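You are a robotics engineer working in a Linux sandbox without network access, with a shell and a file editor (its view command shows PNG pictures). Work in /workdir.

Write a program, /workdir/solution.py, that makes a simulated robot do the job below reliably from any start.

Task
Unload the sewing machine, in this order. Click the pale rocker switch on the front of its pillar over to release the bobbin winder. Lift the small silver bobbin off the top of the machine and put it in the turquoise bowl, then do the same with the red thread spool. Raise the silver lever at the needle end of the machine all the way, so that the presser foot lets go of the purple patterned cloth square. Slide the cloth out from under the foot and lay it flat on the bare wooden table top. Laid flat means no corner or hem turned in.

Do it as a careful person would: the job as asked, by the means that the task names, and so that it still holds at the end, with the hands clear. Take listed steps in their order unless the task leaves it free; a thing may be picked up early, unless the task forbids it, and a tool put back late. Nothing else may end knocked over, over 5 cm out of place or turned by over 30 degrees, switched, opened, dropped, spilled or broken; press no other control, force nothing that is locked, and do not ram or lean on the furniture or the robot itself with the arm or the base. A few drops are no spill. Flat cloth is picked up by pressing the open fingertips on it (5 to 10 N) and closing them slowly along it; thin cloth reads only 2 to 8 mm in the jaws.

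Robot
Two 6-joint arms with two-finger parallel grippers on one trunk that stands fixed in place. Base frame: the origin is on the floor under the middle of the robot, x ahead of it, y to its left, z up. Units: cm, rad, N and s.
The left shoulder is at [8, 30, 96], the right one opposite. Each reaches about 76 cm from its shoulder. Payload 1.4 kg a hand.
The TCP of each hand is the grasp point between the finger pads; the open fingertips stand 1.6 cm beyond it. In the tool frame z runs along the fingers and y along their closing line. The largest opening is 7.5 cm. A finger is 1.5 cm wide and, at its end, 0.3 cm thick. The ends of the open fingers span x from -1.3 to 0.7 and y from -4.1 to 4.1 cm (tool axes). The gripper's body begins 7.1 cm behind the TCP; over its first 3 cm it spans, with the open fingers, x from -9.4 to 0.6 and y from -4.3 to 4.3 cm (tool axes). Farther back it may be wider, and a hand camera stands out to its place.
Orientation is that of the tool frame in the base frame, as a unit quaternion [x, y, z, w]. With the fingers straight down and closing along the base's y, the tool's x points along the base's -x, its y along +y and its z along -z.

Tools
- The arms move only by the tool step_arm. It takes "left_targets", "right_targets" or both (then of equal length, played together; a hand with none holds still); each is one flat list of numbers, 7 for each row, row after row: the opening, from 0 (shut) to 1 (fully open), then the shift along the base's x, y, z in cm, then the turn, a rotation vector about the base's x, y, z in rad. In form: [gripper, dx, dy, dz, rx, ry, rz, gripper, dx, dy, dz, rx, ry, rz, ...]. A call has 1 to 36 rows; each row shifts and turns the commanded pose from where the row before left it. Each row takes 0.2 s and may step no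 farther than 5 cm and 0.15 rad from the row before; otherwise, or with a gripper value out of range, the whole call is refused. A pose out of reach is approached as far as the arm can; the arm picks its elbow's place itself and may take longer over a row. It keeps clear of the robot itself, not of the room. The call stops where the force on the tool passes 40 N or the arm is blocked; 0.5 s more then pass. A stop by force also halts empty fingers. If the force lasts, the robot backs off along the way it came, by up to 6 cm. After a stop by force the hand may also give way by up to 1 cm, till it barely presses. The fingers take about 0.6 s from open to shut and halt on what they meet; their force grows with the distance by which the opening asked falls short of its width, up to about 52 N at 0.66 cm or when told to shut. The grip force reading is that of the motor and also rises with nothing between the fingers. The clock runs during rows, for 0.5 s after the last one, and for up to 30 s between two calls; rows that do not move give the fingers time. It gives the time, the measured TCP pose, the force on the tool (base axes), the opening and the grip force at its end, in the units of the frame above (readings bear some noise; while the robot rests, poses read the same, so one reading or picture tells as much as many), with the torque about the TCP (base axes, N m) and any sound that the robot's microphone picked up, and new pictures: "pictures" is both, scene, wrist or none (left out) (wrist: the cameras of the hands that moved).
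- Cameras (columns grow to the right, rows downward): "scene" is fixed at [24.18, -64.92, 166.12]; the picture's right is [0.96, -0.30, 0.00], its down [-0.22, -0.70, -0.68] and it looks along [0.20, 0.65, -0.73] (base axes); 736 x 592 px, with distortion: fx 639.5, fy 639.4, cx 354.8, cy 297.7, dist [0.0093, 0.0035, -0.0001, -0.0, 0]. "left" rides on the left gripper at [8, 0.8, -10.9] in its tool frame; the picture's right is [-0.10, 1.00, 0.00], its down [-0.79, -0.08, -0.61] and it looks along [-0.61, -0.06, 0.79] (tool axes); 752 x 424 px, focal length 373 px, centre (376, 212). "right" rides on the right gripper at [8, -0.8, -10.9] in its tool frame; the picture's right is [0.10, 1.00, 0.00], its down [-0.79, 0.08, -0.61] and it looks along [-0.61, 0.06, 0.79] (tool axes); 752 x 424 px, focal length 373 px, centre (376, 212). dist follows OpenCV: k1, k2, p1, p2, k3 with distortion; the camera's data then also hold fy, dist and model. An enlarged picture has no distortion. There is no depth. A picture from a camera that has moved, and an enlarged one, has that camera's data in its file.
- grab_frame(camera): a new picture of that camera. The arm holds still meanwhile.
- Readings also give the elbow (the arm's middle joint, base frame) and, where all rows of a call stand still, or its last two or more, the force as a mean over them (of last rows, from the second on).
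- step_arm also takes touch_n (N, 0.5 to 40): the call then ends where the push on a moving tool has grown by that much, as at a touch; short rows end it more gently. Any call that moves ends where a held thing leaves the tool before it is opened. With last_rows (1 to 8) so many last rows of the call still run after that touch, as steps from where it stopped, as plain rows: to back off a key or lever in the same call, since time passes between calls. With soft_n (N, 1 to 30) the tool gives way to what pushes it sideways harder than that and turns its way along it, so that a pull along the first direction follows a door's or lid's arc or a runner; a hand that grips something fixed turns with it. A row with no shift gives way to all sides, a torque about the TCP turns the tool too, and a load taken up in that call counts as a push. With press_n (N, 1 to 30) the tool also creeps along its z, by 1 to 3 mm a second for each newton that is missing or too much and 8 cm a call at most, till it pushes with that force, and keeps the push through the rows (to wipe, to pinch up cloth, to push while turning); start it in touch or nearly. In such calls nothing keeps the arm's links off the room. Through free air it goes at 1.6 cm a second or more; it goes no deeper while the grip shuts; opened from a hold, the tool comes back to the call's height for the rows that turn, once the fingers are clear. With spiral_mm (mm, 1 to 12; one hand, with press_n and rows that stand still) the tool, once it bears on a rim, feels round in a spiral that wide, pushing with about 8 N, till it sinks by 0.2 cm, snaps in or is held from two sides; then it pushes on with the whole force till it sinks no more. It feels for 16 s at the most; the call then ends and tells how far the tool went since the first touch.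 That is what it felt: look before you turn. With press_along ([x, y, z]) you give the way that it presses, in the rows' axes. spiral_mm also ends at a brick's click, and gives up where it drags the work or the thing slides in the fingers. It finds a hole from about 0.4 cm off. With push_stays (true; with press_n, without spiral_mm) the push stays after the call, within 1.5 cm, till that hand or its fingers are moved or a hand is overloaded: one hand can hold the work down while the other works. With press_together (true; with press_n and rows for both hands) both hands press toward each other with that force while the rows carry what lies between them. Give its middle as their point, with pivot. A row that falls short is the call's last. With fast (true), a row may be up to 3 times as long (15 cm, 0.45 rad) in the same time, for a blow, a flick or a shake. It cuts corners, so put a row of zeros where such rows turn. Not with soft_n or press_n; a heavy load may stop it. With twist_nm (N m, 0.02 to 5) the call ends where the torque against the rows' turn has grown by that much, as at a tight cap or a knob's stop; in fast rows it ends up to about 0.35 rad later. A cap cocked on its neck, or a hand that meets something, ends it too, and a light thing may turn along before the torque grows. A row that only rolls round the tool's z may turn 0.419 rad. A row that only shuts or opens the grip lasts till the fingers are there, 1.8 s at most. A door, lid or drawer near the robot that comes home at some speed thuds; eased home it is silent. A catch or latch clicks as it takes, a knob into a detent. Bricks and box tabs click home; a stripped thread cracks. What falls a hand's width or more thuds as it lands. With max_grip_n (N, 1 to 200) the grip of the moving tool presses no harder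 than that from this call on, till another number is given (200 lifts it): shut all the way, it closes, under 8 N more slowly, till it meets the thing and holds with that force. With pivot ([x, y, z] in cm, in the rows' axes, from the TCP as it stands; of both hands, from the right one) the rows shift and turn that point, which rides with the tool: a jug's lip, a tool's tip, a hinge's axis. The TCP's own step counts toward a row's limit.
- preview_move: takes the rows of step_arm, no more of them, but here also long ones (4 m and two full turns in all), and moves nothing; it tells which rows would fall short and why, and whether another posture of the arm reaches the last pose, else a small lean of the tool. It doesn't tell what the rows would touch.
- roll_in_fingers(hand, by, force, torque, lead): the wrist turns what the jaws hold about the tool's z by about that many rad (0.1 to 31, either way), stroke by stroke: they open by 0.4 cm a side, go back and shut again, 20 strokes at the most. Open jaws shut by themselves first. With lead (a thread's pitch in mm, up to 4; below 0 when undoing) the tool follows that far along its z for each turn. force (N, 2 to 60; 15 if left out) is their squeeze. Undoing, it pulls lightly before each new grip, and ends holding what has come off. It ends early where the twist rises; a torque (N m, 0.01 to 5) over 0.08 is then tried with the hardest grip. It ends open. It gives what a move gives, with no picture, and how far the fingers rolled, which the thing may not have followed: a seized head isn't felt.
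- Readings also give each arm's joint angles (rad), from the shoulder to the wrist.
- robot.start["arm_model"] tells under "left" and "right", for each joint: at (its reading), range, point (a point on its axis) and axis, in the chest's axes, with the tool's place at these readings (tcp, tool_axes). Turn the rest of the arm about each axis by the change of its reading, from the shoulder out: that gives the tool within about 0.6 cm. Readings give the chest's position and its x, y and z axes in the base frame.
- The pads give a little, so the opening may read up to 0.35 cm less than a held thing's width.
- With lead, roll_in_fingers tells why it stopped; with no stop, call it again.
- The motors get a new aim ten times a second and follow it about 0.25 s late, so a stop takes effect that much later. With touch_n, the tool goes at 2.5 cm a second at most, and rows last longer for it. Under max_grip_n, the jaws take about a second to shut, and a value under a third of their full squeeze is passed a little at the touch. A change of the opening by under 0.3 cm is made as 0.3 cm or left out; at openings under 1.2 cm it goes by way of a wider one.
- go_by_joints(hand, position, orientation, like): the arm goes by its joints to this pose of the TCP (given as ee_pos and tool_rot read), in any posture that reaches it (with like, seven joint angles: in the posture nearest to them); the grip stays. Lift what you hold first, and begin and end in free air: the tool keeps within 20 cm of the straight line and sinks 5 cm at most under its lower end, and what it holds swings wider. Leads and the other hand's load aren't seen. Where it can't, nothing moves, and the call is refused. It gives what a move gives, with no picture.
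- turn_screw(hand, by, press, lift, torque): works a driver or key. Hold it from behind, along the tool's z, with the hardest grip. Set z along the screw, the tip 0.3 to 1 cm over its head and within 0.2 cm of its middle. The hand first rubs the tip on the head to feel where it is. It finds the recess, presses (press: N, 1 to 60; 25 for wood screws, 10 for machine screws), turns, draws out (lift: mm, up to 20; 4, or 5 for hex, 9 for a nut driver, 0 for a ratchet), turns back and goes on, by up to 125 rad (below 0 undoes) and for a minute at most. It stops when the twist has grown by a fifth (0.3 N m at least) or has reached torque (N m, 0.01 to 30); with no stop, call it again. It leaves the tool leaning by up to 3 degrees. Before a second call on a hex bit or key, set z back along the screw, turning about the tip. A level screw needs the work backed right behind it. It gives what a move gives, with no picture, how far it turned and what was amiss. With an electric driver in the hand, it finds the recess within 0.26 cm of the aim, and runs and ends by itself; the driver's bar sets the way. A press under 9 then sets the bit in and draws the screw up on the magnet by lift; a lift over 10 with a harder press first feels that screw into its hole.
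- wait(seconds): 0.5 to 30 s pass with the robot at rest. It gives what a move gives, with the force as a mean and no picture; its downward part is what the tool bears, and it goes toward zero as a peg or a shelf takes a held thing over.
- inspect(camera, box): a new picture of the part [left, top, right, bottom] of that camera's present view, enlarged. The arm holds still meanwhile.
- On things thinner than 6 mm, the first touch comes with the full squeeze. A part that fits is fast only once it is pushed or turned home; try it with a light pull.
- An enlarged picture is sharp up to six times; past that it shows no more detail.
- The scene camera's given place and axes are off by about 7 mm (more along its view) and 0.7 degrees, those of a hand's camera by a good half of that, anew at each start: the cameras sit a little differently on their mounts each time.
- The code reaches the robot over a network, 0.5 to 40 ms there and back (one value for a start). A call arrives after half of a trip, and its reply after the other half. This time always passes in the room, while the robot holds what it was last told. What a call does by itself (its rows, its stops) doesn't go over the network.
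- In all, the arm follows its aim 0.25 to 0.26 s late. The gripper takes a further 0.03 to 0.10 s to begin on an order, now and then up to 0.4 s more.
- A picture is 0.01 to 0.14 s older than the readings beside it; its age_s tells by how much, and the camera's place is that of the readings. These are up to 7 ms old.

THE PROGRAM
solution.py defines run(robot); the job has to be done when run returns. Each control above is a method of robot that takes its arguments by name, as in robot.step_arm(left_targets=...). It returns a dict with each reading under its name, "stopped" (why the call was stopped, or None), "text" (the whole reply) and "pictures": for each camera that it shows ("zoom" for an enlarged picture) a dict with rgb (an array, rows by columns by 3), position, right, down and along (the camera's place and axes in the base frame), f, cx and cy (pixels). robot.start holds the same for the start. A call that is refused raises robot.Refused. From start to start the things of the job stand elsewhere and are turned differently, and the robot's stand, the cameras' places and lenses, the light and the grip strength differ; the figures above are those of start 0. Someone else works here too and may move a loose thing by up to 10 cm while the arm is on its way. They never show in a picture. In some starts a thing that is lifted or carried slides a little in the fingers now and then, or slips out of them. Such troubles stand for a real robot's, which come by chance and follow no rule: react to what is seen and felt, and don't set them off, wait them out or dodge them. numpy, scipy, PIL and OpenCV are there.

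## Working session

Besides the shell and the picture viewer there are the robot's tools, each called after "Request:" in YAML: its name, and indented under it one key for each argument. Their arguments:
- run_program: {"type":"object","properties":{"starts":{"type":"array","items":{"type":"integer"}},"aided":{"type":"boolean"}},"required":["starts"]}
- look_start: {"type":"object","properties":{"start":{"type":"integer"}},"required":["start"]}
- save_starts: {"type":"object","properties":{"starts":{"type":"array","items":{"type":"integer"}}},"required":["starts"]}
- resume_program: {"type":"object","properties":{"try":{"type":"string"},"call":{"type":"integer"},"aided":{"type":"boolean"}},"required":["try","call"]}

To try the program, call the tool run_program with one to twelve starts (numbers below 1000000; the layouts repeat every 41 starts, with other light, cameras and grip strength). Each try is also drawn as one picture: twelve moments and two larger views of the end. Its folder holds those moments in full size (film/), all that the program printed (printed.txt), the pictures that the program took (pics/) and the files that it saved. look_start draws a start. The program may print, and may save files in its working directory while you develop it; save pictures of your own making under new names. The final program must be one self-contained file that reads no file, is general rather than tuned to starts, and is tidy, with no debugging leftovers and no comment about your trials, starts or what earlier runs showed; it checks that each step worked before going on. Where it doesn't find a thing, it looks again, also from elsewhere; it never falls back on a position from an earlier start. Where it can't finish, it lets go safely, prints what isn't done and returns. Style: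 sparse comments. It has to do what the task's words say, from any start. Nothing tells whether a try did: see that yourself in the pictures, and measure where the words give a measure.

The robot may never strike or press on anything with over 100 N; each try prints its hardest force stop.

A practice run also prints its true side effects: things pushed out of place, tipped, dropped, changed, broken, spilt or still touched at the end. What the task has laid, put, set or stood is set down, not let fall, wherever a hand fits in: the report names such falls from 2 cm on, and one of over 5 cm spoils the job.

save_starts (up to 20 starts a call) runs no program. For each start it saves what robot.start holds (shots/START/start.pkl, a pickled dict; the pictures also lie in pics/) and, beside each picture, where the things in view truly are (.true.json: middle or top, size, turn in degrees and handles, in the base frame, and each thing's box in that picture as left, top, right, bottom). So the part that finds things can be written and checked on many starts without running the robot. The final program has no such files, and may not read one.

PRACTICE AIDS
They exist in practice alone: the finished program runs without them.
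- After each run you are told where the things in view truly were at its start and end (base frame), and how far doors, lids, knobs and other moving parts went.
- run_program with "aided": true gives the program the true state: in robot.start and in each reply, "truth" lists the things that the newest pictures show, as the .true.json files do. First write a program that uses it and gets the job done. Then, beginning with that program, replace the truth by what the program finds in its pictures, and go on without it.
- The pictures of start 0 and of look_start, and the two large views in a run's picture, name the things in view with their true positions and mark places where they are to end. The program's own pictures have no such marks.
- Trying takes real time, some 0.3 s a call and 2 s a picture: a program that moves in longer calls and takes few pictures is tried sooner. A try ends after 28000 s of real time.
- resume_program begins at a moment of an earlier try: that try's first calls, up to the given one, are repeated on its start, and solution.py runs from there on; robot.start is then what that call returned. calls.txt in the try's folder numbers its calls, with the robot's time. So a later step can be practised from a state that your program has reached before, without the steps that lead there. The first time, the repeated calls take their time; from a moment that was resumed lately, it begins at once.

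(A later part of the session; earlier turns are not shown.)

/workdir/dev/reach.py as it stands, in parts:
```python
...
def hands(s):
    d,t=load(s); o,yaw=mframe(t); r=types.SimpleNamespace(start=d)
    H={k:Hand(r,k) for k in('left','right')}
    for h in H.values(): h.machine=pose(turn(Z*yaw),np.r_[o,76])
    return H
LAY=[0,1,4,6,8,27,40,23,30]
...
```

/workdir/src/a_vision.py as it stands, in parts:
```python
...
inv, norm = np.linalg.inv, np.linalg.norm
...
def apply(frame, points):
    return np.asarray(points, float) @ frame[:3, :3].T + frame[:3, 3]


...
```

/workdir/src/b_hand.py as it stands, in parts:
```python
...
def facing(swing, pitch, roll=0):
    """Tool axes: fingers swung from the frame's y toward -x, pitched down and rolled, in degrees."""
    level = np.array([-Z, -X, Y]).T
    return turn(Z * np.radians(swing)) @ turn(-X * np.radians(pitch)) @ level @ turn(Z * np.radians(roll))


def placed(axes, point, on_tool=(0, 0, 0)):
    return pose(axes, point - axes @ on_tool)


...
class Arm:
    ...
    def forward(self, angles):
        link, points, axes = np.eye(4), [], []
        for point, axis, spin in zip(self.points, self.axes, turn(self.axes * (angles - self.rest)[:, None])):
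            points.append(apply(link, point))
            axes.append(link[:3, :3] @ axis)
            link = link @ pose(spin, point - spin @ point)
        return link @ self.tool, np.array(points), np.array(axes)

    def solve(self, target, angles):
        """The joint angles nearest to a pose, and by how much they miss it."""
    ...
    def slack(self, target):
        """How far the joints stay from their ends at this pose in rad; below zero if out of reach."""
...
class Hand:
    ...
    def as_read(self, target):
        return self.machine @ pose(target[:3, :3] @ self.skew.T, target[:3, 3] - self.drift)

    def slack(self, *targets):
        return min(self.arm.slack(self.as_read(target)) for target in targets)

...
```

```bash
cd /workdir && cat src/c_job.py src/z_dev.py build.py dev/x1.py dev/x2.py dev/pin.py
```

```text
# ----------------------------------------------------------------- the job

BODY = machine_body()


class Bobbin:
    name, width, opening, within, below, ahead = 'bobbin', 2.0, 3.6, 0.2, 1.4, 1.0
    grasp, on_tool = BOBBIN_CUP + Z * 0.35, np.array([0.7, 0, 0.3])
    held = box([-0.2, -1.2, -1], [1.8, 1.2, 1.6])
    truth = 'bobbin'  #DEV


class Spool:
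    name, width, opening, within, below, ahead = 'spool', 2.85, 5.5, 0.35, 2.7, -0.4
    grasp, on_tool = SPOOL_CUP + Z * 0.8, np.array([0.7, 0, 0.2])
    held = box([-2.2, -1.7, -1.6], [3.2, 1.7, 2])
    truth = 'red thread spool'  #DEV


class Job:
    def __init__(self, robot):
        self.robot = robot
        self.left, self.right = Hand(robot, 'left'), Hand(robot, 'right')
        self.tilt, self.lever, self.on_top = ROCKER_TILT, LEVER_DOWN, {'spool', 'bobbin'}
        self.bowl = None

    @property
    def parts(self):
        loose = spool_shape() * ('spool' in self.on_top) + bobbin_shape() * ('bobbin' in self.on_top)
        return BODY + rocker_shape(self.tilt) + lever_shape(self.lever) + loose

    def scene(self):
        return View(self.robot.grab_frame(camera='scene')['pictures']['scene'])

    def get_ready(self):
        for hand, rest in ((self.left, pose(facing(-80, 70), [27, 34, 106])),
                           (self.right, pose(facing(-130, 70), [26, -50, 104]))):
            hand.move(shift(Z * 11) @ hand.tool, rest, within=1.5)
        view = self.scene()
        machine = find_machine(view, self.parts)
        if machine is None:
            raise Unfinished('the sewing machine was not found')
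        self.scene_frame = view.frame
        self.bowl = find_bowl(view, self.parts)
        dlog('machine', machine[:3, 3], 'q', view.support, 'bowl', self.bowl)  #DEV
        dev_save(view, 'scene', self.parts + (bowl_shape(self.bowl) if self.bowl is not None else []))  #DEV
        self.left.machine = self.right.machine = machine
        hand = self.right
        hand.calibrate()
        hand.opening = 0
        swing, pitch = hand.choose([(-15, 35), (-25, 35), (-15, 50), (0, 60)], self.overview)
        hand.move(*self.overview(swing, pitch), within=1.5)
        if not hand.look(self.parts).fitted:
            raise Unfinished('the hand camera does not see the machine')

    @staticmethod
    def overview(swing, pitch):
        return [pose(facing(swing, pitch), [5, -17, 23])]

    def click_rocker(self):
        hand, face = self.right, ROCKER + [0, -0.8, 1.1]
        axes = facing(0.5 * hand.bearing(face), 0)
        far, near, through = (placed(axes, face - axes[:, 2] * gap, TIP) for gap in (4, 0.8, -0.4))
        hand.move(far)
        hand.look(self.parts)
        hand.guide(near, self.parts, 0.2)
        hand.travel(through, pace=0.4, free=False)
        for force in (5, 10, 16, 22, 28):
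            if 'click' in str(hand.reply.get('heard')):
                break
            hand.lean(axes[:, 2] * force)
        hand.lean(np.zeros(3))
        hand.move(far)
        self.tilt = -ROCKER_TILT
        hand.look(self.parts)

    def lift_off(self, thing):
        hand = self.right

        def poses(swing, pitch):
            axes = facing(swing, pitch)
            return [placed(axes, thing.grasp + Z * up, thing.on_tool + Z * back)
                    for up, back in ((1, 7), (1, 3), (0.8, 0), (0, 0), (3, 0))]
        far, near, above, around, _ = poses(*hand.choose([(-20, 5), (-28, 0), (-28, -5)], poses, 0.12))
        hand.opening = thing.opening
        hand.move(shift([0, -5, 0]) @ far, far, within=1.0)
        hand.look(self.parts)
        hand.guide(near, self.parts, 0.3)
        hand.guide(above, self.parts, 0.25)
        for _ in range(6):
            hand.guide(around, self.parts, thing.within)
            width = hand.grip(0, max_grip_n=25)
            if abs(width - thing.width) < 0.35:
                break
            hand.grip(thing.opening)
            around = shift(Z * (0.2 if width > thing.width else -0.2)) @ around
        else:
            raise Unfinished('the %s could not be gripped' % thing.name)
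        hand.holding = 0.5
        dev_state(self, 'gripped')  #DEV
        for force in (2, 4, 6, 8, 11, 15, 20):
            hand.lean(Z * force, steady=force > 2)
            if hand.tool[2, 3] > around[2, 3] + 2.2:
                break
        hand.unwind()
        self.on_top.discard(thing.name)
        dev_truth(self, thing.truth)  #DEV

    def put_in_bowl(self, thing):
        hand = self.right

        def poses(swing, pitch):
            axes, ahead = facing(swing, pitch), facing(swing, 0)[:, 2]
            return [pose(axes, self.bowl + Z * up - ahead * back)
                    for up, back in ((BOWL_HEIGHT + 6, 3), (BOWL_HEIGHT + 2.5, 0), (BOWL_FLOOR + thing.below, -thing.ahead))]
        swing = hand.bearing(self.bowl)
        angles = hand.choose([(swing, 70), (swing, 60), (swing, 50)], poses)
        tool = hand.tool
        out = pose(facing(-20, 10), [tool[0, 3] - 3, -11, 30])
        hand.move(out, poses(*angles)[0], within=1.5)
        for stage in range(2):
            view = hand.look(self.parts, [thing.held], bowl_shape(self.bowl))
            bowl = find_bowl(view, self.parts)
            dlog('  bowl', bowl)  #DEV
            dev_save(view, 'bowl', bowl_shape(bowl) if bowl is not None else ())  #DEV
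            if bowl is not None:
                self.bowl = bowl
            hand.travel(poses(*angles)[stage + 1], pace=1.5, free=stage == 0)
        dev_truth(self, thing.truth, 'turquoise bowl')  #DEV
        hand.release(thing.width + 1.2)
        hand.move(*poses(*angles)[1::-1], within=1.5)
        hand.look(self.parts, (), bowl_shape(self.bowl))
        dev_truth(self, thing.truth, 'turquoise bowl')  #DEV

    def raise_lever(self):
        """Grip the rod from the front left, clear of the tension knob, and roll it up to its stop."""
        hand = self.right

        def holding(ahead, angle, back=0.0):
            across = np.cross(ahead, lever_axis(angle))
            across /= norm(across)
            return placed(np.c_[np.cross(across, ahead), across, ahead], LEVER + 3.4 * lever_axis(angle), Z * (0.6 + back))

        def poses(swing, pitch):
            ahead = facing(swing, pitch)[:, 2]
            return [holding(ahead, *place) for place in ((self.lever, 6), (self.lever, 2.5), (self.lever, 0), (-4, 0), (0, 5))]
        far, near, around, _, away = poses(*hand.choose([(-38, 3), (-38, 0), (-35, 5), (-35, 0)], poses, 0.12))
        hand.opening = 3.0
        hand.move(pose(facing(-25, 25, 20), [-12, -18, 19]), shift([0, -4, 2]) @ far, far, within=1.0)
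        hand.look(self.parts)
        hand.guide(near, self.parts, 0.3)
        hand.guide(around, self.parts, 0.25)
        hand.grip(0, max_grip_n=40)
        dev_state(self, 'lever gripped')  #DEV
        angle = self.lever
        for step in [self.lever - 4] + [4] * 8:
            hand.travel(*[holding(around[:3, 2], angle - part * step) for part in (0.25, 0.5, 0.75, 1)], pace=0.8, free=False)
            angle, before = np.degrees(np.arctan(-hand.tool[0, 1] / hand.tool[2, 1])), angle
            dlog('   angle', angle, 'M', hand.machine[:3, :3].T @ hand.reply['right_moment'])  #DEV
            dev_truth(self, 'presser foot lever')  #DEV
            if angle > before - 1.3:
                break
        self.lever = 0
        hand.grip(3.0)
        hand.travel(away, pace=1.5)
        hand.look(self.parts)
        dev_truth(self, 'presser foot lever', 'presser foot')  #DEV


def run(robot):
    job = Job(robot)


import time, os
DEV = dict(n=0, log=open('dev.txt', 'w'), views=[], robot=None)
np.set_printoptions(precision=2, suppress=True, linewidth=200)


def dlog(*a):
    print(*a, file=DEV['log'], flush=True)


def dev_step(hand, steps, options):
    r = hand.reply
    total = np.sum(steps, 0)
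    sound = [l for l in r['text'].splitlines() if 'sound' in l.lower() or 'hear' in l.lower()]
    t = hand.tool
    dlog('t%.1f' % r['time'], hand.side[0], len(steps), 'd', total[:3], '%.0f' % np.degrees(norm(total[3:])), {k: np.round(v, 1).tolist() for k, v in options.items()} or '', '->', t[:3, 3],
         'pitch %.0f' % np.degrees(-np.arcsin(t[2, 2])), 'w', hand.width, 'g', r[hand.side + '_finger_force'], 'F', hand.machine[:3, :3].T @ r[hand.side + '_contact_force'], r['stopped'] or '', *sound)
    more = [l for l in r['text'].splitlines() if not l.startswith(('left_', 'right_', 'chest', 'time', 'right joints', 'left joints', 'heard', 'stopped', 'stops so far'))]
    if more:
        dlog('   TEXT', more)


def dev_save(view, name, parts=(), frame=None, marks=()):
    DEV['n'] += 1
    im = np.ascontiguousarray((255 * (view.raw / 255.) ** 0.75).astype(np.uint8))
    if len(parts):
        for p in Edges(view, view.frame if frame is None else frame, parts, (), 4).pixels:
            cv2.circle(im, tuple(p.round().astype(int)), 0, (0, 255, 0), -1)
    for p in marks:
        cv2.circle(im, tuple(np.clip(view.project(p), -999, 9999).round().astype(int)), 3, (255, 255, 0), 1)
    if view.size[0] == 752:
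        im = np.ascontiguousarray(im[::-1, ::-1])
    cv2.putText(im, '%d %s' % (DEV['n'], name), (4, 16), 0, 0.55, (255, 255, 0), 2)
    cv2.imwrite('v%03d.jpg' % DEV['n'], im[..., ::-1], [1, 92])
    with open('v%03d.pkl' % DEV['n'], 'wb') as f:
        pickle.dump(dict(png=cv2.imencode('.png', view.raw)[1], f=view.f, centre=view.centre, given=view.given, frame=view.frame, free=np.packbits(view.free), name=name), f)
    return DEV['n']


def dev_look(hand, view, parts, support, before):
    n = dev_save(view, 'q%.2f' % support, parts)
    dlog('  look v%d q %.2f' % (n, support), 'moved', hand.tool[:3, 3] - before[:3, 3], 'drift', hand.drift, 'skew', np.degrees(rotvec(hand.skew)), 'at', hand.tool[:3, 3])


def dev_mount(hand, shots, mount, support):
    for view, parts in shots:
        n = dev_save(view, 'mount %.2f' % support, parts, mount)
    o = offset(mount, hand.mount, hand.mount[:3, 3])
    dlog('  mount v%d q %.2f' % (n, support), o[:3], np.degrees(o[3:]))


def dev_truth(job, *names):
    r = job.robot.grab_frame(camera='scene')
    dev_save(View(r['pictures']['scene']), 'scene')
    t = r.get('truth')
    if not t:
        return
    t = {x['name']: x for x in (t if isinstance(t, list) else t['things'])}
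    if 'sewing machine' in t:
        m = t['sewing machine']
        DEV['M'] = pose(turn(Z * np.radians(m['yaw'])), np.r_[m['centre'][:2], 76])
    M = DEV.get('M', job.right.machine)
    for name in names:
        for k, x in t.items():
            if name == k:
                dlog('  TRUTH', k, apply(inv(M), x['centre']), {a: x[a] for a in ('now', 'tilt', 'lies_open', 'top_z') if a in x}, apply(inv(M), x['own_corners']).round(1).tolist() if 'own_corners' in x else '')


def dev_state(job, name):
    hands = {h.side: {k: v for k, v in h.__dict__.items() if k not in ('robot', 'reply', 'arm')} for h in (job.left, job.right)}
    arms = {h.side: h.arm.__dict__ for h in (job.left, job.right)}
    rest = {k: v for k, v in job.__dict__.items() if k not in ('robot', 'left', 'right') and not isinstance(v, View)}
    pickle.dump(dict(hands=hands, arms=arms, rest=rest, M=DEV.get('M')), open('state_%s.pkl' % name, 'wb'))
    dlog('=== STATE', name, 'time', job.right.reply['time'], job.left.reply['time'])


def dev_resume(robot, blob):
    import base64
    s = pickle.loads(base64.b64decode(blob))
    job = Job.__new__(Job)
    job.__dict__.update(s['rest'])
    job.robot = robot
    for side in ('left', 'right'):
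        h = Hand.__new__(Hand)
        h.__dict__.update(s['hands'][side])
        h.robot, h.arm, h.reply = robot, Arm.__new__(Arm), dict(time=0)
        h.arm.__dict__.update(s['arms'][side])
        setattr(job, side, h)
    if s['M'] is not None:
        DEV['M'] = s['M']
    return job
"""build.py final | dev [extra.py [state.pkl]]"""
import sys, glob, base64
mode = sys.argv[1]
text = ''.join(open(f).read() for f in sorted(glob.glob('/workdir/src/[a-y]_*.py')))
if mode == 'final':
    text = ''.join(l for l in text.splitlines(True) if not l.rstrip().endswith('#DEV'))
else:
    text += open('/workdir/src/z_dev.py').read()
    if len(sys.argv) > 3:
        text += '\nBLOB = %r\n' % base64.b64encode(open(sys.argv[3], 'rb').read())
    if len(sys.argv) > 2:
        text += '\n' + open(sys.argv[2]).read()
open('/workdir/solution.py', 'w').write(text)
compile(text, 'solution.py', 'exec')
print(len(text.splitlines()), 'lines')
def run(robot):
    job = Job(robot)
    job.get_ready()
    dev_truth(job, 'bobbin winder clutch', 'turquoise bowl')
    dev_state(job, 'ready')
    job.click_rocker()
    dev_truth(job, 'bobbin winder clutch')
    dev_state(job, 'rocker')
    for thing in (Bobbin, Spool):
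        job.lift_off(thing)
        job.put_in_bowl(thing)
        dev_state(job, thing.name)
TOE = np.array([0.66, 0, 1.4])
def pinch(job, hand, axes, spot, opening, force=6):
    hand.opening = opening
    hand.move(placed(axes, spot + Z * 3 - axes[:, 2] * 2, TOE))
    hand.look(job.parts)
    hand.guide(placed(axes, spot + Z * 1.0, TOE), job.parts, 0.3)
    hand.travel(placed(axes, spot, TOE), free=False)
    hand.lean(-Z * force)
    hand.look(job.parts)
    rows = [v for w in np.linspace(opening, 0, 12) for v in (float(w) / 7.5, 0, 0, 0, 0, 0, 0)] + [0] * 14
    hand.opening = 0
    hand.note(hand.robot.step_arm(**{hand.side + '_targets': rows}, max_grip_n=200))
    dev_step(hand, [np.zeros(6)], {})
    hand.look(job.parts)
    hand.lean(Z * 0)
def run(robot):
    job = dev_resume(robot, BLOB)
    hand = job.right
    job.left.travel(job.left.placing(pose(facing(-50, 70), [25, 50, 108])))
    hand.travel(shift([-1, -1, 2]) @ hand.tool)
    pinch(job, hand, facing(-40, 35), np.array([-16.2, -5.6, 6.2]), 4.0)
    dev_truth(job, 'unsewn pot holder')
    dev_state(job, 'pinched')
    if hand.width < 0.1:
        return
    for swing, pitch, place in ((-45, 38, (-23, -8, 6.5)), (-45, 50, (-27.5, -8, 2.5)), (-40, 60, (-32, -8, 0.9)), (-35, 68, (-37, -8, 0.9)), (-30, 72, (-41, -8, 0.9))):
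        hand.travel(placed(facing(swing, pitch), place, TOE), pace=1.0)
        hand.look(job.parts)
        dev_truth(job, 'unsewn pot holder')
    hand.release(4.5)
    dev_truth(job, 'unsewn pot holder')
    hand.travel(shift(Z * 5) @ hand.tool, placed(facing(-10, 80), [-33, -12, 16], TOE))
    hand.look(job.parts)
    dev_truth(job, 'unsewn pot holder')
TOE = np.array([0.66, 0, 1.4])
def pinch(job, hand, axes, spot, opening, force=6):
    hand.opening = opening
    hand.move(placed(axes, spot + Z * 3 - axes[:, 2] * 2, TOE))
    hand.look(job.parts)
    hand.guide(placed(axes, spot + Z * 1.0, TOE), job.parts, 0.3)
    hand.travel(placed(axes, spot, TOE), free=False)
    hand.lean(-Z * force)
    hand.look(job.parts)
    rows = [v for w in np.linspace(opening, 0, 12) for v in (float(w) / 7.5, 0, 0, 0, 0, 0, 0)] + [0] * 14
    hand.opening = 0
    hand.note(hand.robot.step_arm(**{hand.side + '_targets': rows}, max_grip_n=200))
    dev_step(hand, [np.zeros(6)], {})
    hand.look(job.parts)
    hand.lean(Z * 0)
```

```bash
cd /workdir && cat dev/reach.py dev/clear.py dev/lib.py dev/sheet.py; ls runs | tail -8; ls runs/026_start0 | head -50; grep -av "  err " runs/026_start0/dev.txt | cut -c1-230
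```

```text
import sys; sys.path.insert(0,'/workdir/dev')
from common import *
exec(open('/workdir/src/a_vision.py').read()+open('/workdir/src/b_hand.py').read())
import types
def hands(s):
    d,t=load(s); o,yaw=mframe(t); r=types.SimpleNamespace(start=d)
    H={k:Hand(r,k) for k in('left','right')}
    for h in H.values(): h.machine=pose(turn(Z*yaw),np.r_[o,76])
    return H
LAY=[0,1,4,6,8,27,40,23,30]
if __name__=='__main__':
    import time
    print(facing(0,90).round(2), facing(-90,90).round(2))
    for s in LAY:
        h=hands(s)['right']; t0=time.time()
        print('layout',s,'bobbin; rows pitch -5..15, cols swing -40..10')
        for p in (-5,0,5,10,15):
            print(p,' '.join('%5.2f'%h.slack(placed(facing(a,p),BOBBIN_CUP+Z*0.25,(0.7,0,0.3))) for a in (-40,-30,-20,-10,0,10)))
    print(time.time()-t0)
import sys; sys.path.insert(0,'/workdir/dev')
from reach import *
import functools
def surf(points, step=0.45):
    h=ConvexHull(points); out=[]
    for a,b,c in np.asarray(points,float)[h.simplices]:
        n=int(max(norm(b-a),norm(c-a),norm(c-b))/step)+1
        i,j=np.nonzero(np.add.outer(np.arange(n+1),np.arange(n+1))<=n)
        out.append(a+np.outer(i/n,b-a)+np.outer(j/n,c-a))
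    p=np.concatenate(out); return p[np.unique((p/step).round(),axis=0,return_index=True)[1]]
@functools.lru_cache(None)
def envelope(w):
    f=np.array([(0.7,0,1.6),(0.7,0.3,1.6),(-0.3,0,1.6),(-0.3,0.3,1.6),(0.8,0,-7.1),(0.8,2.35,-7.1),(0.8,2.35,-5.2),(-9.1,0,-5.0),(-9.1,2.35,-5.0),(-9.1,0,-7.1),(-9.1,2.35,-7.1)])+Y*w/2
    return dict(finger=np.r_[surf(f),surf(f*[1,-1,1])], body=surf(box([-9.4,-4.3,-10],[0.6,4.3,-7.1])), wrist=surf(lathe([-4.4,0,0],Z,[(-21,3.0),(-10,3.0)],12),0.8),
        camera=np.r_[surf(box([-1.3,-1.3,-2.6],[1.3,1.3,0])@turn(-Y*0.656).T+[8,0,-10.9]),surf(box([-1,-1,-13],[8,1,-12]))])
B=machine_body()
WORLD=dict(table=Part('',box([-108,-24.1,-20],[36,26,0])),base=B[0],bed=B[1],pil=B[2],pil2=B[3],arm=B[4],arm2=B[5],head=B[6],knob=B[10],stitch=B[11],foot=B[13],wheel=B[9],
  iron=Part('',box([-58,8,0],[-30,20,15])))
CLOTH=dict(cloth=Part('',box([-19.1,-8.3,5.5],[-5.5,4.7,6.2])))
def clearance(p,w,world,skip=()):
    best=(99,'')
    for k,pts in envelope(w).items():
        q=apply(p,pts)
        for n,s in world.items():
            if (k,n) in skip: continue
            best=min(best,(round(float(s.distance(q).min()),2),k+'-'+n))
    return best
import sys,glob,time; sys.path.insert(0,'/workdir/dev')
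from common import *
exec(''.join(l for f in sorted(glob.glob('/workdir/src/[a-y]_*.py')) for l in open(f) if not (l.rstrip().endswith('#DEV') and ('dlog' in l or 'dev_' in l))))
np.set_printoptions(precision=2,suppress=True,linewidth=200)
def rv(run,n):
    d=pickle.load(open(sorted(glob.glob(f'/workdir/runs/{run}*'))[0]+f'/v{n:03d}.pkl','rb'))
    g=d['given']; rgb=cv2.imdecode(d['png'],1)
    v=View(dict(rgb=rgb,f=d['f'],cx=d['centre'][0]+.5,cy=d['centre'][1]+.5,right=g[:3,0],down=g[:3,1],along=g[:3,2],position=g[:3,3]))
    v.frame=d['frame']; v.free=np.unpackbits(d['free'])[:v.free.size].reshape(v.free.shape); v.name=d['name']; return v
def draw(v,parts,frame=None,z=1,crop=None,name='',others=()):
    im=cv2.resize(gam(v.raw,0.75),None,fx=z,fy=z,interpolation=cv2.INTER_CUBIC)
    if len(parts):
        E=Edges(v,v.frame if frame is None else frame,parts,others,4)
        if len(E):
            m,s=E.match(3)
            for p,a,b in zip(E.pixels,m,s): cv2.circle(im,tuple(((p+.5)*z-.5).round().astype(int)),1,(0,255,0) if abs(a)<1.5 and b>0.3 else (255,0,255),-1)
    if v.size[0]==752: im=im[::-1,::-1]
    if crop: im=im[int(crop[1]*z):int(crop[3]*z),int(crop[0]*z):int(crop[2]*z)]
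    return label(im,name)
import sys,glob,cv2,numpy as np
run=sys.argv[1]; ids=[]
for a in sys.argv[2].split(','):
    ids+=list(range(int(a.split('-')[0]),int(a.split('-')[1])+1)) if '-' in a else [int(a)]
cols=int(sys.argv[3]) if len(sys.argv)>3 else 3
sc=float(sys.argv[4]) if len(sys.argv)>4 else 0.66
d=sorted(glob.glob(f'/workdir/runs/{run}*'))[0]
ims=[cv2.imread(f'{d}/v{i:03d}.jpg') for i in ids]
ims=[cv2.resize(i,None,fx=sc,fy=sc,interpolation=cv2.INTER_AREA) for i in ims if i is not None]
w=max(i.shape[1] for i in ims); rows=[]
for k in range(0,len(ims),cols):
    h=max(i.shape[0] for i in ims[k:k+cols]); r=np.zeros((h,w*cols,3),np.uint8)
    for j,i in enumerate(ims[k:k+cols]): r[:i.shape[0],j*w:j*w+i.shape[1]]=i
    rows.append(r)
cv2.imwrite('/workdir/view/a.png',np.concatenate(rows))
019_start0
020_start0
021_start0
022_start0
023_start0
024_start0
025_start0
026_start0
calls.txt
dev.txt
film
film.png
pics
printed.txt
solution.py
state_pinched.pkl
v001.jpg
v001.pkl
v002.jpg
v002.pkl
v003.jpg
v003.pkl
v004.jpg
v004.pkl
v005.jpg
v005.pkl
v006.jpg
v006.pkl
v007.jpg
v007.pkl
v008.jpg
v008.pkl
v009.jpg
v009.pkl
v010.jpg
v010.pkl
v011.jpg
v011.pkl
v012.jpg
v012.pkl
v013.jpg
v013.pkl
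v014.jpg
v014.pkl
v015.jpg
v015.pkl
v016.jpg
v016.pkl
v017.jpg
v017.pkl
v018.jpg
v018.pkl
t123.9 l 8 d [-1.85 16.15  2.17] 31  -> [-67.36   5.41  32.13] pitch 73 w 7.5 g 0.0 F [ 1.86 -8.4  -4.9 ] 
   TEXT ['the left forearm leant on something, up to 9 N']
t125.0 r 3 d [-1.72 -0.14  2.07] 1  -> [-14.17  -7.78  10.9 ] pitch 26 w 4.48 g 0.1 F [ 1.46  2.63 -2.4 ] 
   TEXT ['the left forearm leant on something, up to 9 N']
t126.9 r 7 d [-2.    2.98 -0.22] 28  -> [-17.77  -7.46  11.41] pitch 35 w 3.98 g 0.1 F [ 0.6  -3.53 -0.7 ] 
   TEXT ['the left forearm leant on something, up to 9 N']
  look v1 q 0.77 moved [ 0.01  0.35 -0.26] drift [0.02 1.4  0.51] skew [-0.41 -1.93 -0.34] at [-17.76  -7.12  11.15]
t128.4 r 4 d [ 1.76 -0.28 -2.69] 1  -> [-16.54  -6.35   8.3 ] pitch 36 w 3.98 g 0.2 F [-0.44 -5.17  1.9 ] 
   TEXT ['the left forearm leant on something, up to 9 N']
t129.5 r 3 d [0.15 0.54 0.83] 1  -> [-16.71  -5.78   8.82] pitch 35 w 3.98 g 0.1 F [-0.04 -3.18  1.  ] 
   TEXT ['the left forearm leant on something, up to 8 N']
t130.6 r 3 d [-0.54 -0.61 -0.57] 2  -> [-16.7   -6.1    8.63] pitch 35 w 3.98 g 0.0 F [ 0.6   3.19 -0.2 ] 
   TEXT ['the left forearm leant on something, up to 9 N']
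  look v2 q 0.73 moved [ 0.02  0.   -0.01] drift [0.04 1.4  0.5 ] skew [-0.38 -2.   -0.34] at [-16.68  -6.1    8.62]
t131.8 r 3 d [-0.07 -0.3  -1.9 ] 1  -> [-16.5   -6.37   7.33] pitch 35 w 3.98 g 0.1 F [-0.51  1.06  1.6 ] 
   TEXT ['the left forearm leant on something, up to 9 N']
t133.5 r 6 d [-2.54 -1.78 -4.04] 9  -> [-16.56  -6.43   7.  ] pitch 35 w 3.98 g 0.1 F [-0.27 -1.56  7.7 ] 
   TEXT ['the left forearm leant on something, up to 8 N']
  look v3 q 0.76 moved [-0.13  0.09  0.18] drift [-0.09  1.49  0.68] skew [-0.26 -2.19 -0.31] at [-16.7   -6.34   7.18]
t137.2 r 1 d [0. 0. 0.] 0  -> [-16.69  -6.32   7.18] pitch 35 w 0.43 g 41.3 F [ 1.29 -1.26  7.5 ] 
   TEXT ['the left forearm leant on something, up to 8 N']
  look v4 q 0.73 moved [0.   0.04 0.  ] drift [-0.09  1.53  0.68] skew [-0.22 -2.24 -0.18] at [-16.69  -6.28   7.18]
t139.0 r 6 d [2.55 1.8  4.02] 9  -> [-16.61  -6.11   7.42] pitch 34 w 0.43 g 41.6 F [-0.19 -1.91  1.4 ] 
   TEXT ['the left forearm leant on something, up to 9 N']
  TRUTH unsewn pot holder [-12.52  -1.77   6.  ] {'lies_open': 0.88, 'top_z': 83.3} [[-18.8, -7.6, 7.3], [-8.3, -8.3, 5.8], [-5.8, 4.2, 5.8], [-18.5, 3.0, 5.8]]
=== STATE pinched time 139.0 123.9
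t141.6 r 10 d [-6.12  3.83  2.37] 6  -> [-23.62  -8.49   8.17] pitch 38 w 0.43 g 42.2 F [ 1.27  0.01 -1.8 ] 
   TEXT ['the left forearm leant on something, up to 9 N']
  look v6 q 0.68 moved [-0.03 -0.09 -0.3 ] drift [-0.12  1.44  0.39] skew [-0.57 -1.66 -0.14] at [-23.64  -8.57   7.88]
  TRUTH unsewn pot holder [-19.02  -4.45   5.7 ] {'lies_open': 0.84, 'top_z': 83.1} [[-26.2, -9.9, 6.8], [-15.3, -11.0, 5.2], [-12.0, 1.2, 5.8], [-23.5, 0.2, 2.8]]
t143.9 r 8 d [-3.03  2.88 -4.99] 12  -> [-27.59  -8.44   4.04] pitch 50 w 0.43 g 40.8 F [ 2.31 -4.5   1.8 ] 
   TEXT ['the left forearm leant on something, up to 9 N']
  look v8 q 0.59 moved [-0.04  0.04 -0.09] drift [-0.16  1.48  0.29] skew [-0.95 -1.51 -0.31] at [-27.63  -8.4    3.94]
  TRUTH unsewn pot holder [-24.25  -4.6    1.8 ] {'lies_open': 0.59, 'top_z': 82.4} [[-30.2, -9.7, 3.2], [-21.4, -11.4, 2.6], [-21.1, 0.6, 6.4], [-28.6, 0.6, 0.3]]
t146.0 r 7 d [-3.02  3.31 -1.54] 12  -> [-31.85  -7.92   2.83] pitch 59 w 0.43 g 41.3 F [ 2.54 -6.55  1.1 ] 
   TEXT ['the left forearm leant on something, up to 9 N']
  look v10 q 0.62 moved [-0.01  0.04 -0.04] drift [-0.17  1.52  0.25] skew [-1.03 -1.48 -0.44] at [-31.85  -7.88   2.79]
  TRUTH unsewn pot holder [-27.29  -4.53   0.8 ] {'lies_open': 0.85, 'top_z': 80.6} [[-34.2, -9.2, 2.6], [-24.5, -11.9, 0.3], [-21.3, -0.9, 4.6], [-31.7, 1.6, 0.3]]
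t148.2 r 8 d [-3.61  3.59 -0.17] 10  -> [-36.64  -7.62   3.  ] pitch 67 w 0.42 g 41.4 F [ 3.54 -7.39  1.  ] 
   TEXT ['the left forearm leant on something, up to 9 N']
  look v12 q 0.55 moved [-0.24  0.08 -0.26] drift [-0.4   1.61 -0.01] skew [-1.31 -1.14 -0.63] at [-36.87  -7.53   2.74]
  TRUTH unsewn pot holder [-32.17  -4.17   0.5 ] {'lies_open': 0.91, 'top_z': 78.8} [[-38.9, -9.2, 2.8], [-29.3, -11.4, 0.3], [-24.3, 0.3, 0.3], [-36.8, 1.8, 0.3]]
t150.3 r 7 d [-3.1   2.51 -0.26] 7  -> [-41.21  -7.78   2.63] pitch 72 w 0.42 g 41.5 F [-0.59  2.4   4.3 ] 
   TEXT ['the left forearm leant on something, up to 9 N']
  look v14 q 0.77 moved [0. 0. 0.] drift [-0.4   1.61 -0.01] skew [-1.31 -1.14 -0.63] at [-41.21  -7.78   2.63]
  TRUTH unsewn pot holder [-36.91  -4.1    0.5 ] {'lies_open': 0.9, 'top_z': 78.5} [[-43.1, -9.5, 2.5], [-33.6, -11.1, 0.3], [-29.4, 1.0, 0.3], [-42.0, 1.7, 0.3]]
t151.8 r 3 d [0. 0. 0.] 0  -> [-41.37  -8.02   2.47] pitch 72 w 4.51 g 0.0 F [ 1.17 -3.38  2.5 ] 
   TEXT ['the left forearm leant on something, up to 9 N']
  TRUTH unsewn pot holder [-37.34  -4.1    0.4 ] {'lies_open': 1.0, 'top_z': 77.0} [[-44.0, -9.9, 0.6], [-32.2, -11.0, 0.3], [-30.3, 1.6, 0.3], [-42.9, 2.4, 0.3]]
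t152.6 r 9 d [ 4.76 -6.77 15.86] 19  -> [-41.37  -8.02   2.47] pitch 72 w 4.51 g 0.1 F [ 1.23 -2.89  3.  ] 
   TEXT ["right hand out of reach, approached as far as the arm can: row 1 (row 1: the arm can't take that pose from this posture; short by 2.4 cm and 0.0 rad)", 'the left forearm leant on something, up to 9 N']
  look v17 q 0.90 moved [0. 0. 0.] drift [-0.4   1.61 -0.01] skew [-1.31 -1.14 -0.63] at [-41.37  -8.02   2.47]
  TRUTH unsewn pot holder [-37.34  -4.1    0.4 ] {'lies_open': 1.0, 'top_z': 77.0} [[-44.0, -9.9, 0.6], [-32.2, -11.0, 0.3], [-30.3, 1.6, 0.3], [-42.9, 2.4, 0.3]]
```

View /workdir/start0/pics/000_scene.png

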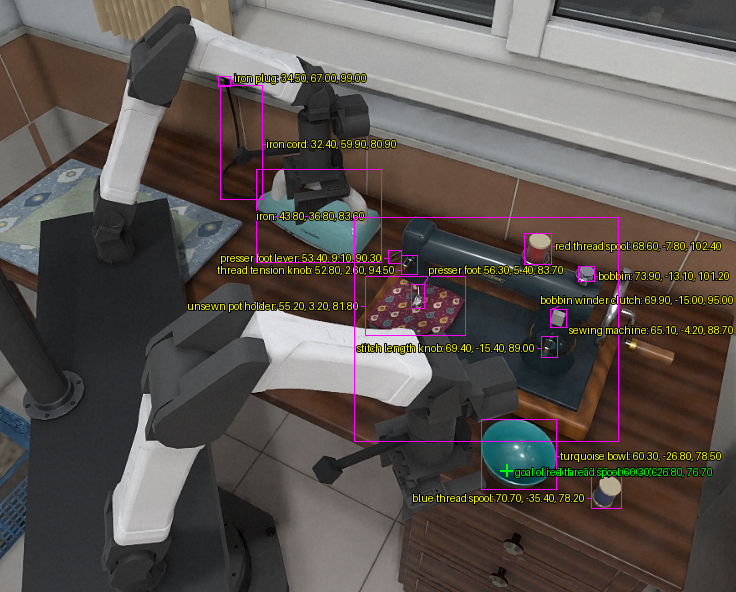

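```bash
cd /workdir && tail -12 runs/026_start0/calls.txt | cut -c1-200; cat > dev/t10.py <<'E'
import sys; sys.path.insert(0,'/workdir/dev')
from reach import *
np.set_printoptions(precision=2,suppress=True,linewidth=200)
TOE=np.array([0.66,0,1.4])
H=hands(0); h=H['right']
print(h.arm.low,h.arm.high)
print(h.arm.points)
for sw,p,pl in ((-40,35,(-16.2,-5.6,6.2)),(-45, 38, (-23, -8, 6.5)), (-45, 50, (-27.5, -8, 2.5)), (-40, 60, (-32, -8, 0.9)), (-35, 68, (-37, -8, 0.9)), (-30, 72, (-41, -8, 0.9)),(-30,72,(-41,-8,4))):
    t=placed(facing(sw,p),pl,TOE); a,m=h.arm.solve(h.as_read(t),h.arm.rest); print(sw,p,pl,a,round(m,3),round(h.slack(t),2),h.as_read(t)[:3,3], h.arm.forward(a)[1][[2,3,4]].round(0).tolist())
for s in LAY:
    H=hands(s); print(s,{k:apply(inv(h.machine),h.arm.points[0]).round(0) for k,h in H.items()}, apply(H['left'].machine,[-36,-8,0]))
E
python3 dev/t10.py
```

```text
135 146.1 s grab_frame
136 148.2 s step_arm
137 148.2 s grab_frame
138 148.4 s grab_frame
139 150.3 s step_arm
140 150.4 s grab_frame
141 150.4 s grab_frame
142 151.8 s step_arm
143 151.8 s grab_frame
144 152.6 s step_arm
145 152.7 s grab_frame
146 152.8 s grab_frame
[-2.58 -1.54  0.03 -1.54  0.03 -2.06] [3.02 2.06 3.05 1.54 3.11 2.06]
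[[  6.02 -30.    91.91]
 [  8.02 -30.01  96.  ]
 [ 19.91 -30.06 119.57]
 [ 44.11 -30.16 112.46]
 [ 48.03 -30.18 105.05]
 [ 44.07 -30.14 101.53]]
-40 35 (-16.2, -5.6, 6.2) [ 0.79  0.71  1.71 -0.1   2.13  0.45] 0.002 0.59 [48.92  3.23 83.54] [[19.0, -16.0, 116.0], [34.0, -2.0, 102.0], [40.0, 4.0, 100.0]]
-45 38 (-23, -8, 6.5) [0.95 0.68 1.66 0.15 2.27 0.71] 0.003 0.57 [42.48  6.41 83.88] [[17.0, -15.0, 116.0], [30.0, 3.0, 104.0], [34.0, 9.0, 100.0]]
-45 50 (-27.5, -8, 2.5) [0.99 0.85 1.42 0.44 2.14 0.86] 0.0 0.47 [39.6   9.59 80.  ] [[18.0, -12.0, 113.0], [31.0, 7.0, 102.0], [34.0, 13.0, 97.0]]
-40 60 (-32, -8, 0.9) [1.02 0.97 1.2  0.64 1.98 0.86] 0.001 0.38 [36.69 12.76 78.44] [[19.0, -10.0, 111.0], [31.0, 10.0, 102.0], [34.0, 16.0, 96.0]]
-35 68 (-37, -8, 0.9) [1.07 1.13 0.87 0.9  1.87 0.86] 0.001 0.25 [33.37 16.32 78.45] [[18.0, -7.0, 107.0], [30.0, 14.0, 103.0], [33.0, 19.0, 96.0]]
-30 72 (-41, -8, 0.9) [1.12 1.33 0.47 1.14 1.81 0.83] 0.005 0.09 [30.64 19.19 78.44] [[18.0, -5.0, 102.0], [29.0, 18.0, 103.0], [31.0, 22.0, 96.0]]
-30 72 (-41, -8, 4) [1.12 1.38 0.24 1.31 1.81 0.83] 0.115 -0.01 [30.64 19.19 81.54] [[18.0, -5.0, 101.0], [29.0, 17.0, 106.0], [31.0, 22.0, 100.0]]
0 {'left': array([-66., -18.,  16.]), 'right': array([-24., -60.,  16.])} [33.99 15.6  76.  ]
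1 {'left': array([-76., -18.,  16.]), 'right': array([-34., -60.,  16.])} [40.99  8.5  76.  ]
4 {'left': array([-61., -13.,  16.]), 'right': array([-19., -55.,  16.])} [26.89 15.6  76.  ]
6 {'left': array([-61., -23.,  16.]), 'right': array([-19., -65.,  16.])} [33.99 22.6  76.  ]
8 {'left': array([-56., -18.,  16.]), 'right': array([-14., -60.,  16.])} [26.89 22.6  76.  ]
27 {'left': array([-71., -13.,  16.]), 'right': array([-29., -55.,  16.])} [33.99  8.5  76.  ]
40 {'left': array([-71., -23.,  16.]), 'right': array([-29., -65.,  16.])} [41.11 15.61 76.  ]
23 {'left': array([-49., -57.,  16.]), 'right': array([ 11., -57.,  16.])} [55. 17. 76.]
30 {'left': array([-69., -47.,  16.]), 'right': array([ -9., -47.,  16.])} [45.1 -3.  76. ]
```

View /workdir/runs/026_start0/v016.jpg

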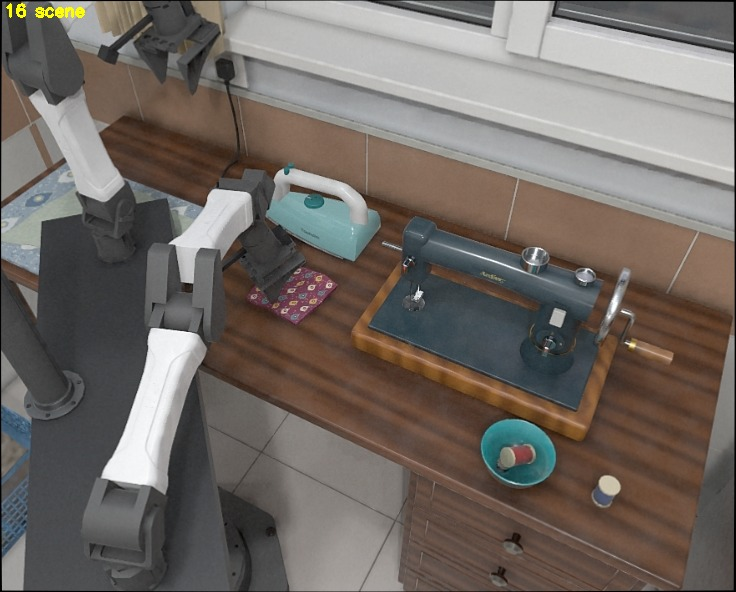

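```bash
cd /workdir && cat > dev/t10.py <<'E'
import sys; sys.path.insert(0,'/workdir/dev')
from reach import *
np.set_printoptions(precision=2,suppress=True,linewidth=200)
TOE=np.array([0.66,0,1.4])
SW=(-90,-75,-60,-45,-30,-15,0,15)
for s in LAY:
    H=hands(s)
    print('layout',s,' right | left ; cols swing',SW)
    for p in (45,55,65,80):
        print(p,' | '.join(' '.join('%5.2f'%h.slack(placed(facing(a,p),(-37,-10,0.9),TOE),placed(facing(a,p),(-37,-10,5),TOE)) for a in SW) for h in (H['right'],H['left'])))
    print('pin',' | '.join(' '.join('%5.2f'%h.slack(placed(facing(a,35),(-16.2,-5.6,6.2),TOE)) for a in SW) for h in (H['right'],H['left'])))
E
python3 dev/t10.py
```

```text
layout 0  right | left ; cols swing (-90, -75, -60, -45, -30, -15, 0, 15)
45 -0.31 -0.06  0.28  0.43  0.53  0.59  0.63  0.64 |  0.24  0.21  0.24  0.32  0.45  0.62  0.41  0.07
55 -0.20 -0.08  0.26  0.37  0.45  0.50  0.53  0.54 |  0.40  0.39  0.41  0.46  0.55  0.66  0.55  0.24
65 -0.07  0.08  0.22  0.30  0.35  0.39  0.41  0.42 |  0.59  0.58  0.59  0.62  0.67  0.73  0.66  0.37
80  0.12  0.12  0.11  0.09  0.08  0.06  0.05  0.05 |  0.75  0.75  0.75  0.75  0.75  0.76  0.76  0.55
pin -0.15  0.29  0.46  0.56  0.62  0.65  0.65  0.62 |  0.72  0.73  0.71  0.67  0.60  0.48  0.28 -0.45
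layout 1  right | left ; cols swing (-90, -75, -60, -45, -30, -15, 0, 15)
45 -0.26  0.31  0.45  0.55  0.62  0.66  0.67  0.67 |  0.63  0.61  0.65  0.74  0.76  0.68  0.43  0.09
55  0.05  0.30  0.41  0.48  0.53  0.57  0.58  0.58 |  0.78  0.79  0.78  0.75  0.71  0.65  0.53  0.22
65  0.18  0.28  0.35  0.40  0.43  0.46  0.46  0.46 |  0.70  0.70  0.69  0.68  0.65  0.62  0.59  0.33
80  0.24  0.23  0.23  0.22  0.21  0.21  0.21  0.21 |  0.55  0.55  0.55  0.56  0.56  0.56  0.56  0.46
pin -0.02  0.35  0.48  0.56  0.60  0.61  0.59  0.54 |  0.51  0.51  0.49  0.43  0.31 -0.03 -0.26 -0.40
layout 4  right | left ; cols swing (-90, -75, -60, -45, -30, -15, 0, 15)
45 -0.61 -0.26  0.32  0.46  0.56  0.63  0.68  0.70 | -0.03 -0.02  0.06  0.18  0.34  0.46  0.12 -0.17
55 -0.49  0.08  0.33  0.43  0.50  0.56  0.59  0.61 |  0.16  0.17  0.21  0.28  0.39  0.50  0.31  0.02
65  0.00  0.22  0.33  0.39  0.43  0.47  0.49  0.50 |  0.35  0.35  0.37  0.41  0.46  0.53  0.47  0.19
80  0.13  0.31  0.30  0.30  0.29  0.29  0.28  0.28 |  0.62  0.62  0.62  0.62  0.61  0.61  0.60  0.41
pin -0.05  0.40  0.56  0.66  0.72  0.75  0.76  0.74 |  0.73  0.72  0.78  0.76  0.69  0.57  0.30 -0.16
layout 6  right | left ; cols swing (-90, -75, -60, -45, -30, -15, 0, 15)
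45 -0.39 -0.25 -0.15  0.12  0.33  0.42  0.47  0.49 |  0.19  0.12  0.10  0.14  0.23  0.37  0.54  0.32
55 -0.30 -0.23 -0.16 -0.04  0.19  0.29  0.34  0.36 |  0.34  0.29  0.28  0.30  0.36  0.45  0.57  0.48
65 -0.25 -0.21 -0.18 -0.12 -0.06 -0.01  0.11  0.14 |  0.50  0.47  0.46  0.48  0.51  0.56  0.62  0.61
80 -0.18 -0.20 -0.23 -0.24 -0.25 -0.25 -0.25 -0.25 |  0.75  0.75  0.75  0.75  0.75  0.74  0.74  0.73
pin -0.27 -0.12  0.25  0.41  0.50  0.54  0.55  0.53 |  0.77  0.79  0.79  0.76  0.70  0.61  0.48  0.20
layout 8  right | left ; cols swing (-90, -75, -60, -45, -30, -15, 0, 15)
45 -0.38 -0.27 -0.10  0.19  0.37  0.47  0.53  0.56 | -0.20 -0.38 -0.37 -0.17  0.06  0.22  0.37  0.05
55 -0.30 -0.21 -0.09  0.11  0.28  0.37  0.42  0.45 |  0.07  0.03  0.04  0.08  0.15  0.26  0.37  0.26
65 -0.23 -0.15 -0.11 -0.03  0.14  0.22  0.27  0.29 |  0.23  0.21  0.21  0.23  0.27  0.32  0.39  0.45
80 -0.09 -0.08 -0.09 -0.12 -0.13 -0.14 -0.14 -0.14 |  0.47  0.48  0.47  0.47  0.47  0.47  0.46  0.46
pin -0.27 -0.01  0.37  0.51  0.60  0.64  0.66  0.65 |  0.60  0.56  0.58  0.67  0.78  0.63  0.49  0.07
layout 27  right | left ; cols swing (-90, -75, -60, -45, -30, -15, 0, 15)
45 -0.03  0.32  0.51  0.61  0.68  0.73  0.75  0.76 |  0.38  0.39  0.45  0.56  0.72  0.58  0.22 -0.09
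55  0.11  0.40  0.49  0.56  0.61  0.65  0.67  0.67 |  0.56  0.57  0.61  0.69  0.79  0.68  0.36  0.06
65  0.21  0.41  0.46  0.50  0.53  0.56  0.57  0.57 |  0.76  0.76  0.79  0.77  0.75  0.72  0.47  0.19
80  0.34  0.40  0.40  0.40  0.39  0.39  0.39  0.39 |  0.67  0.67  0.67  0.68  0.68  0.68  0.62  0.35
pin  0.30  0.49  0.60  0.68  0.72  0.73  0.72  0.68 |  0.64  0.64  0.61  0.56  0.45  0.27 -0.09 -0.32
layout 40  right | left ; cols swing (-90, -75, -60, -45, -30, -15, 0, 15)
45 -0.26 -0.10  0.18  0.36  0.46  0.52  0.55  0.55 |  0.51  0.47  0.48  0.54  0.64  0.79  0.63  0.27
55 -0.23 -0.10  0.07  0.27  0.36  0.41  0.43  0.43 |  0.68  0.65  0.66  0.70  0.77  0.75  0.70  0.40
65 -0.19 -0.10 -0.05  0.10  0.20  0.25  0.27  0.27 |  0.76  0.76  0.76  0.75  0.73  0.71  0.68  0.50
80 -0.10 -0.14 -0.15 -0.15 -0.16 -0.16 -0.16 -0.16 |  0.63  0.63  0.63  0.63  0.63  0.63  0.64  0.64
pin -0.24 -0.02  0.32  0.44  0.50  0.52  0.51  0.47 |  0.58  0.60  0.59  0.55  0.47  0.33 -0.04 -0.23
layout 23  right | left ; cols swing (-90, -75, -60, -45, -30, -15, 0, 15)
45 -0.93 -0.80 -0.73 -0.62 -0.46 -0.30 -0.18 -0.08 |  0.39  0.52  0.60  0.66  0.70  0.71  0.70  0.66
55 -0.85 -0.73 -0.67 -0.61 -0.49 -0.36 -0.28 -0.22 |  0.38  0.47  0.53  0.58  0.61  0.62  0.61  0.58
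65 -0.77 -0.65 -0.64 -0.58 -0.48 -0.46 -0.42 -0.38 |  0.36  0.41  0.45  0.48  0.50  0.51  0.50  0.49
80 -0.66 -0.56 -0.55 -0.58 -0.60 -0.61 -0.61 -0.62 |  0.31  0.30  0.30  0.29  0.29  0.29  0.29  0.29
pin -0.55 -0.42 -0.25 -0.08  0.30  0.45  0.53  0.57 |  0.17  0.37  0.46  0.50  0.51  0.49  0.43  0.32
layout 30  right | left ; cols swing (-90, -75, -60, -45, -30, -15, 0, 15)
45 -0.52 -0.47  0.04  0.40  0.52  0.61  0.68  0.72 |  0.57  0.64  0.68  0.70  0.69  0.66  0.61  0.54
55 -0.48 -0.13  0.18  0.41  0.49  0.56  0.61  0.64 |  0.51  0.56  0.59  0.60  0.60  0.58  0.54  0.48
65 -0.26  0.01  0.28  0.40  0.45  0.49  0.52  0.54 |  0.43  0.46  0.49  0.49  0.49  0.48  0.45  0.41
80 -0.14  0.14  0.39  0.38  0.38  0.37  0.37  0.37 |  0.28  0.27  0.27  0.27  0.27  0.27  0.27  0.28
pin -0.15  0.16  0.58  0.66  0.80  0.67  0.60  0.59 |  0.08  0.26  0.32  0.32  0.27  0.11 -0.13 -0.28
```

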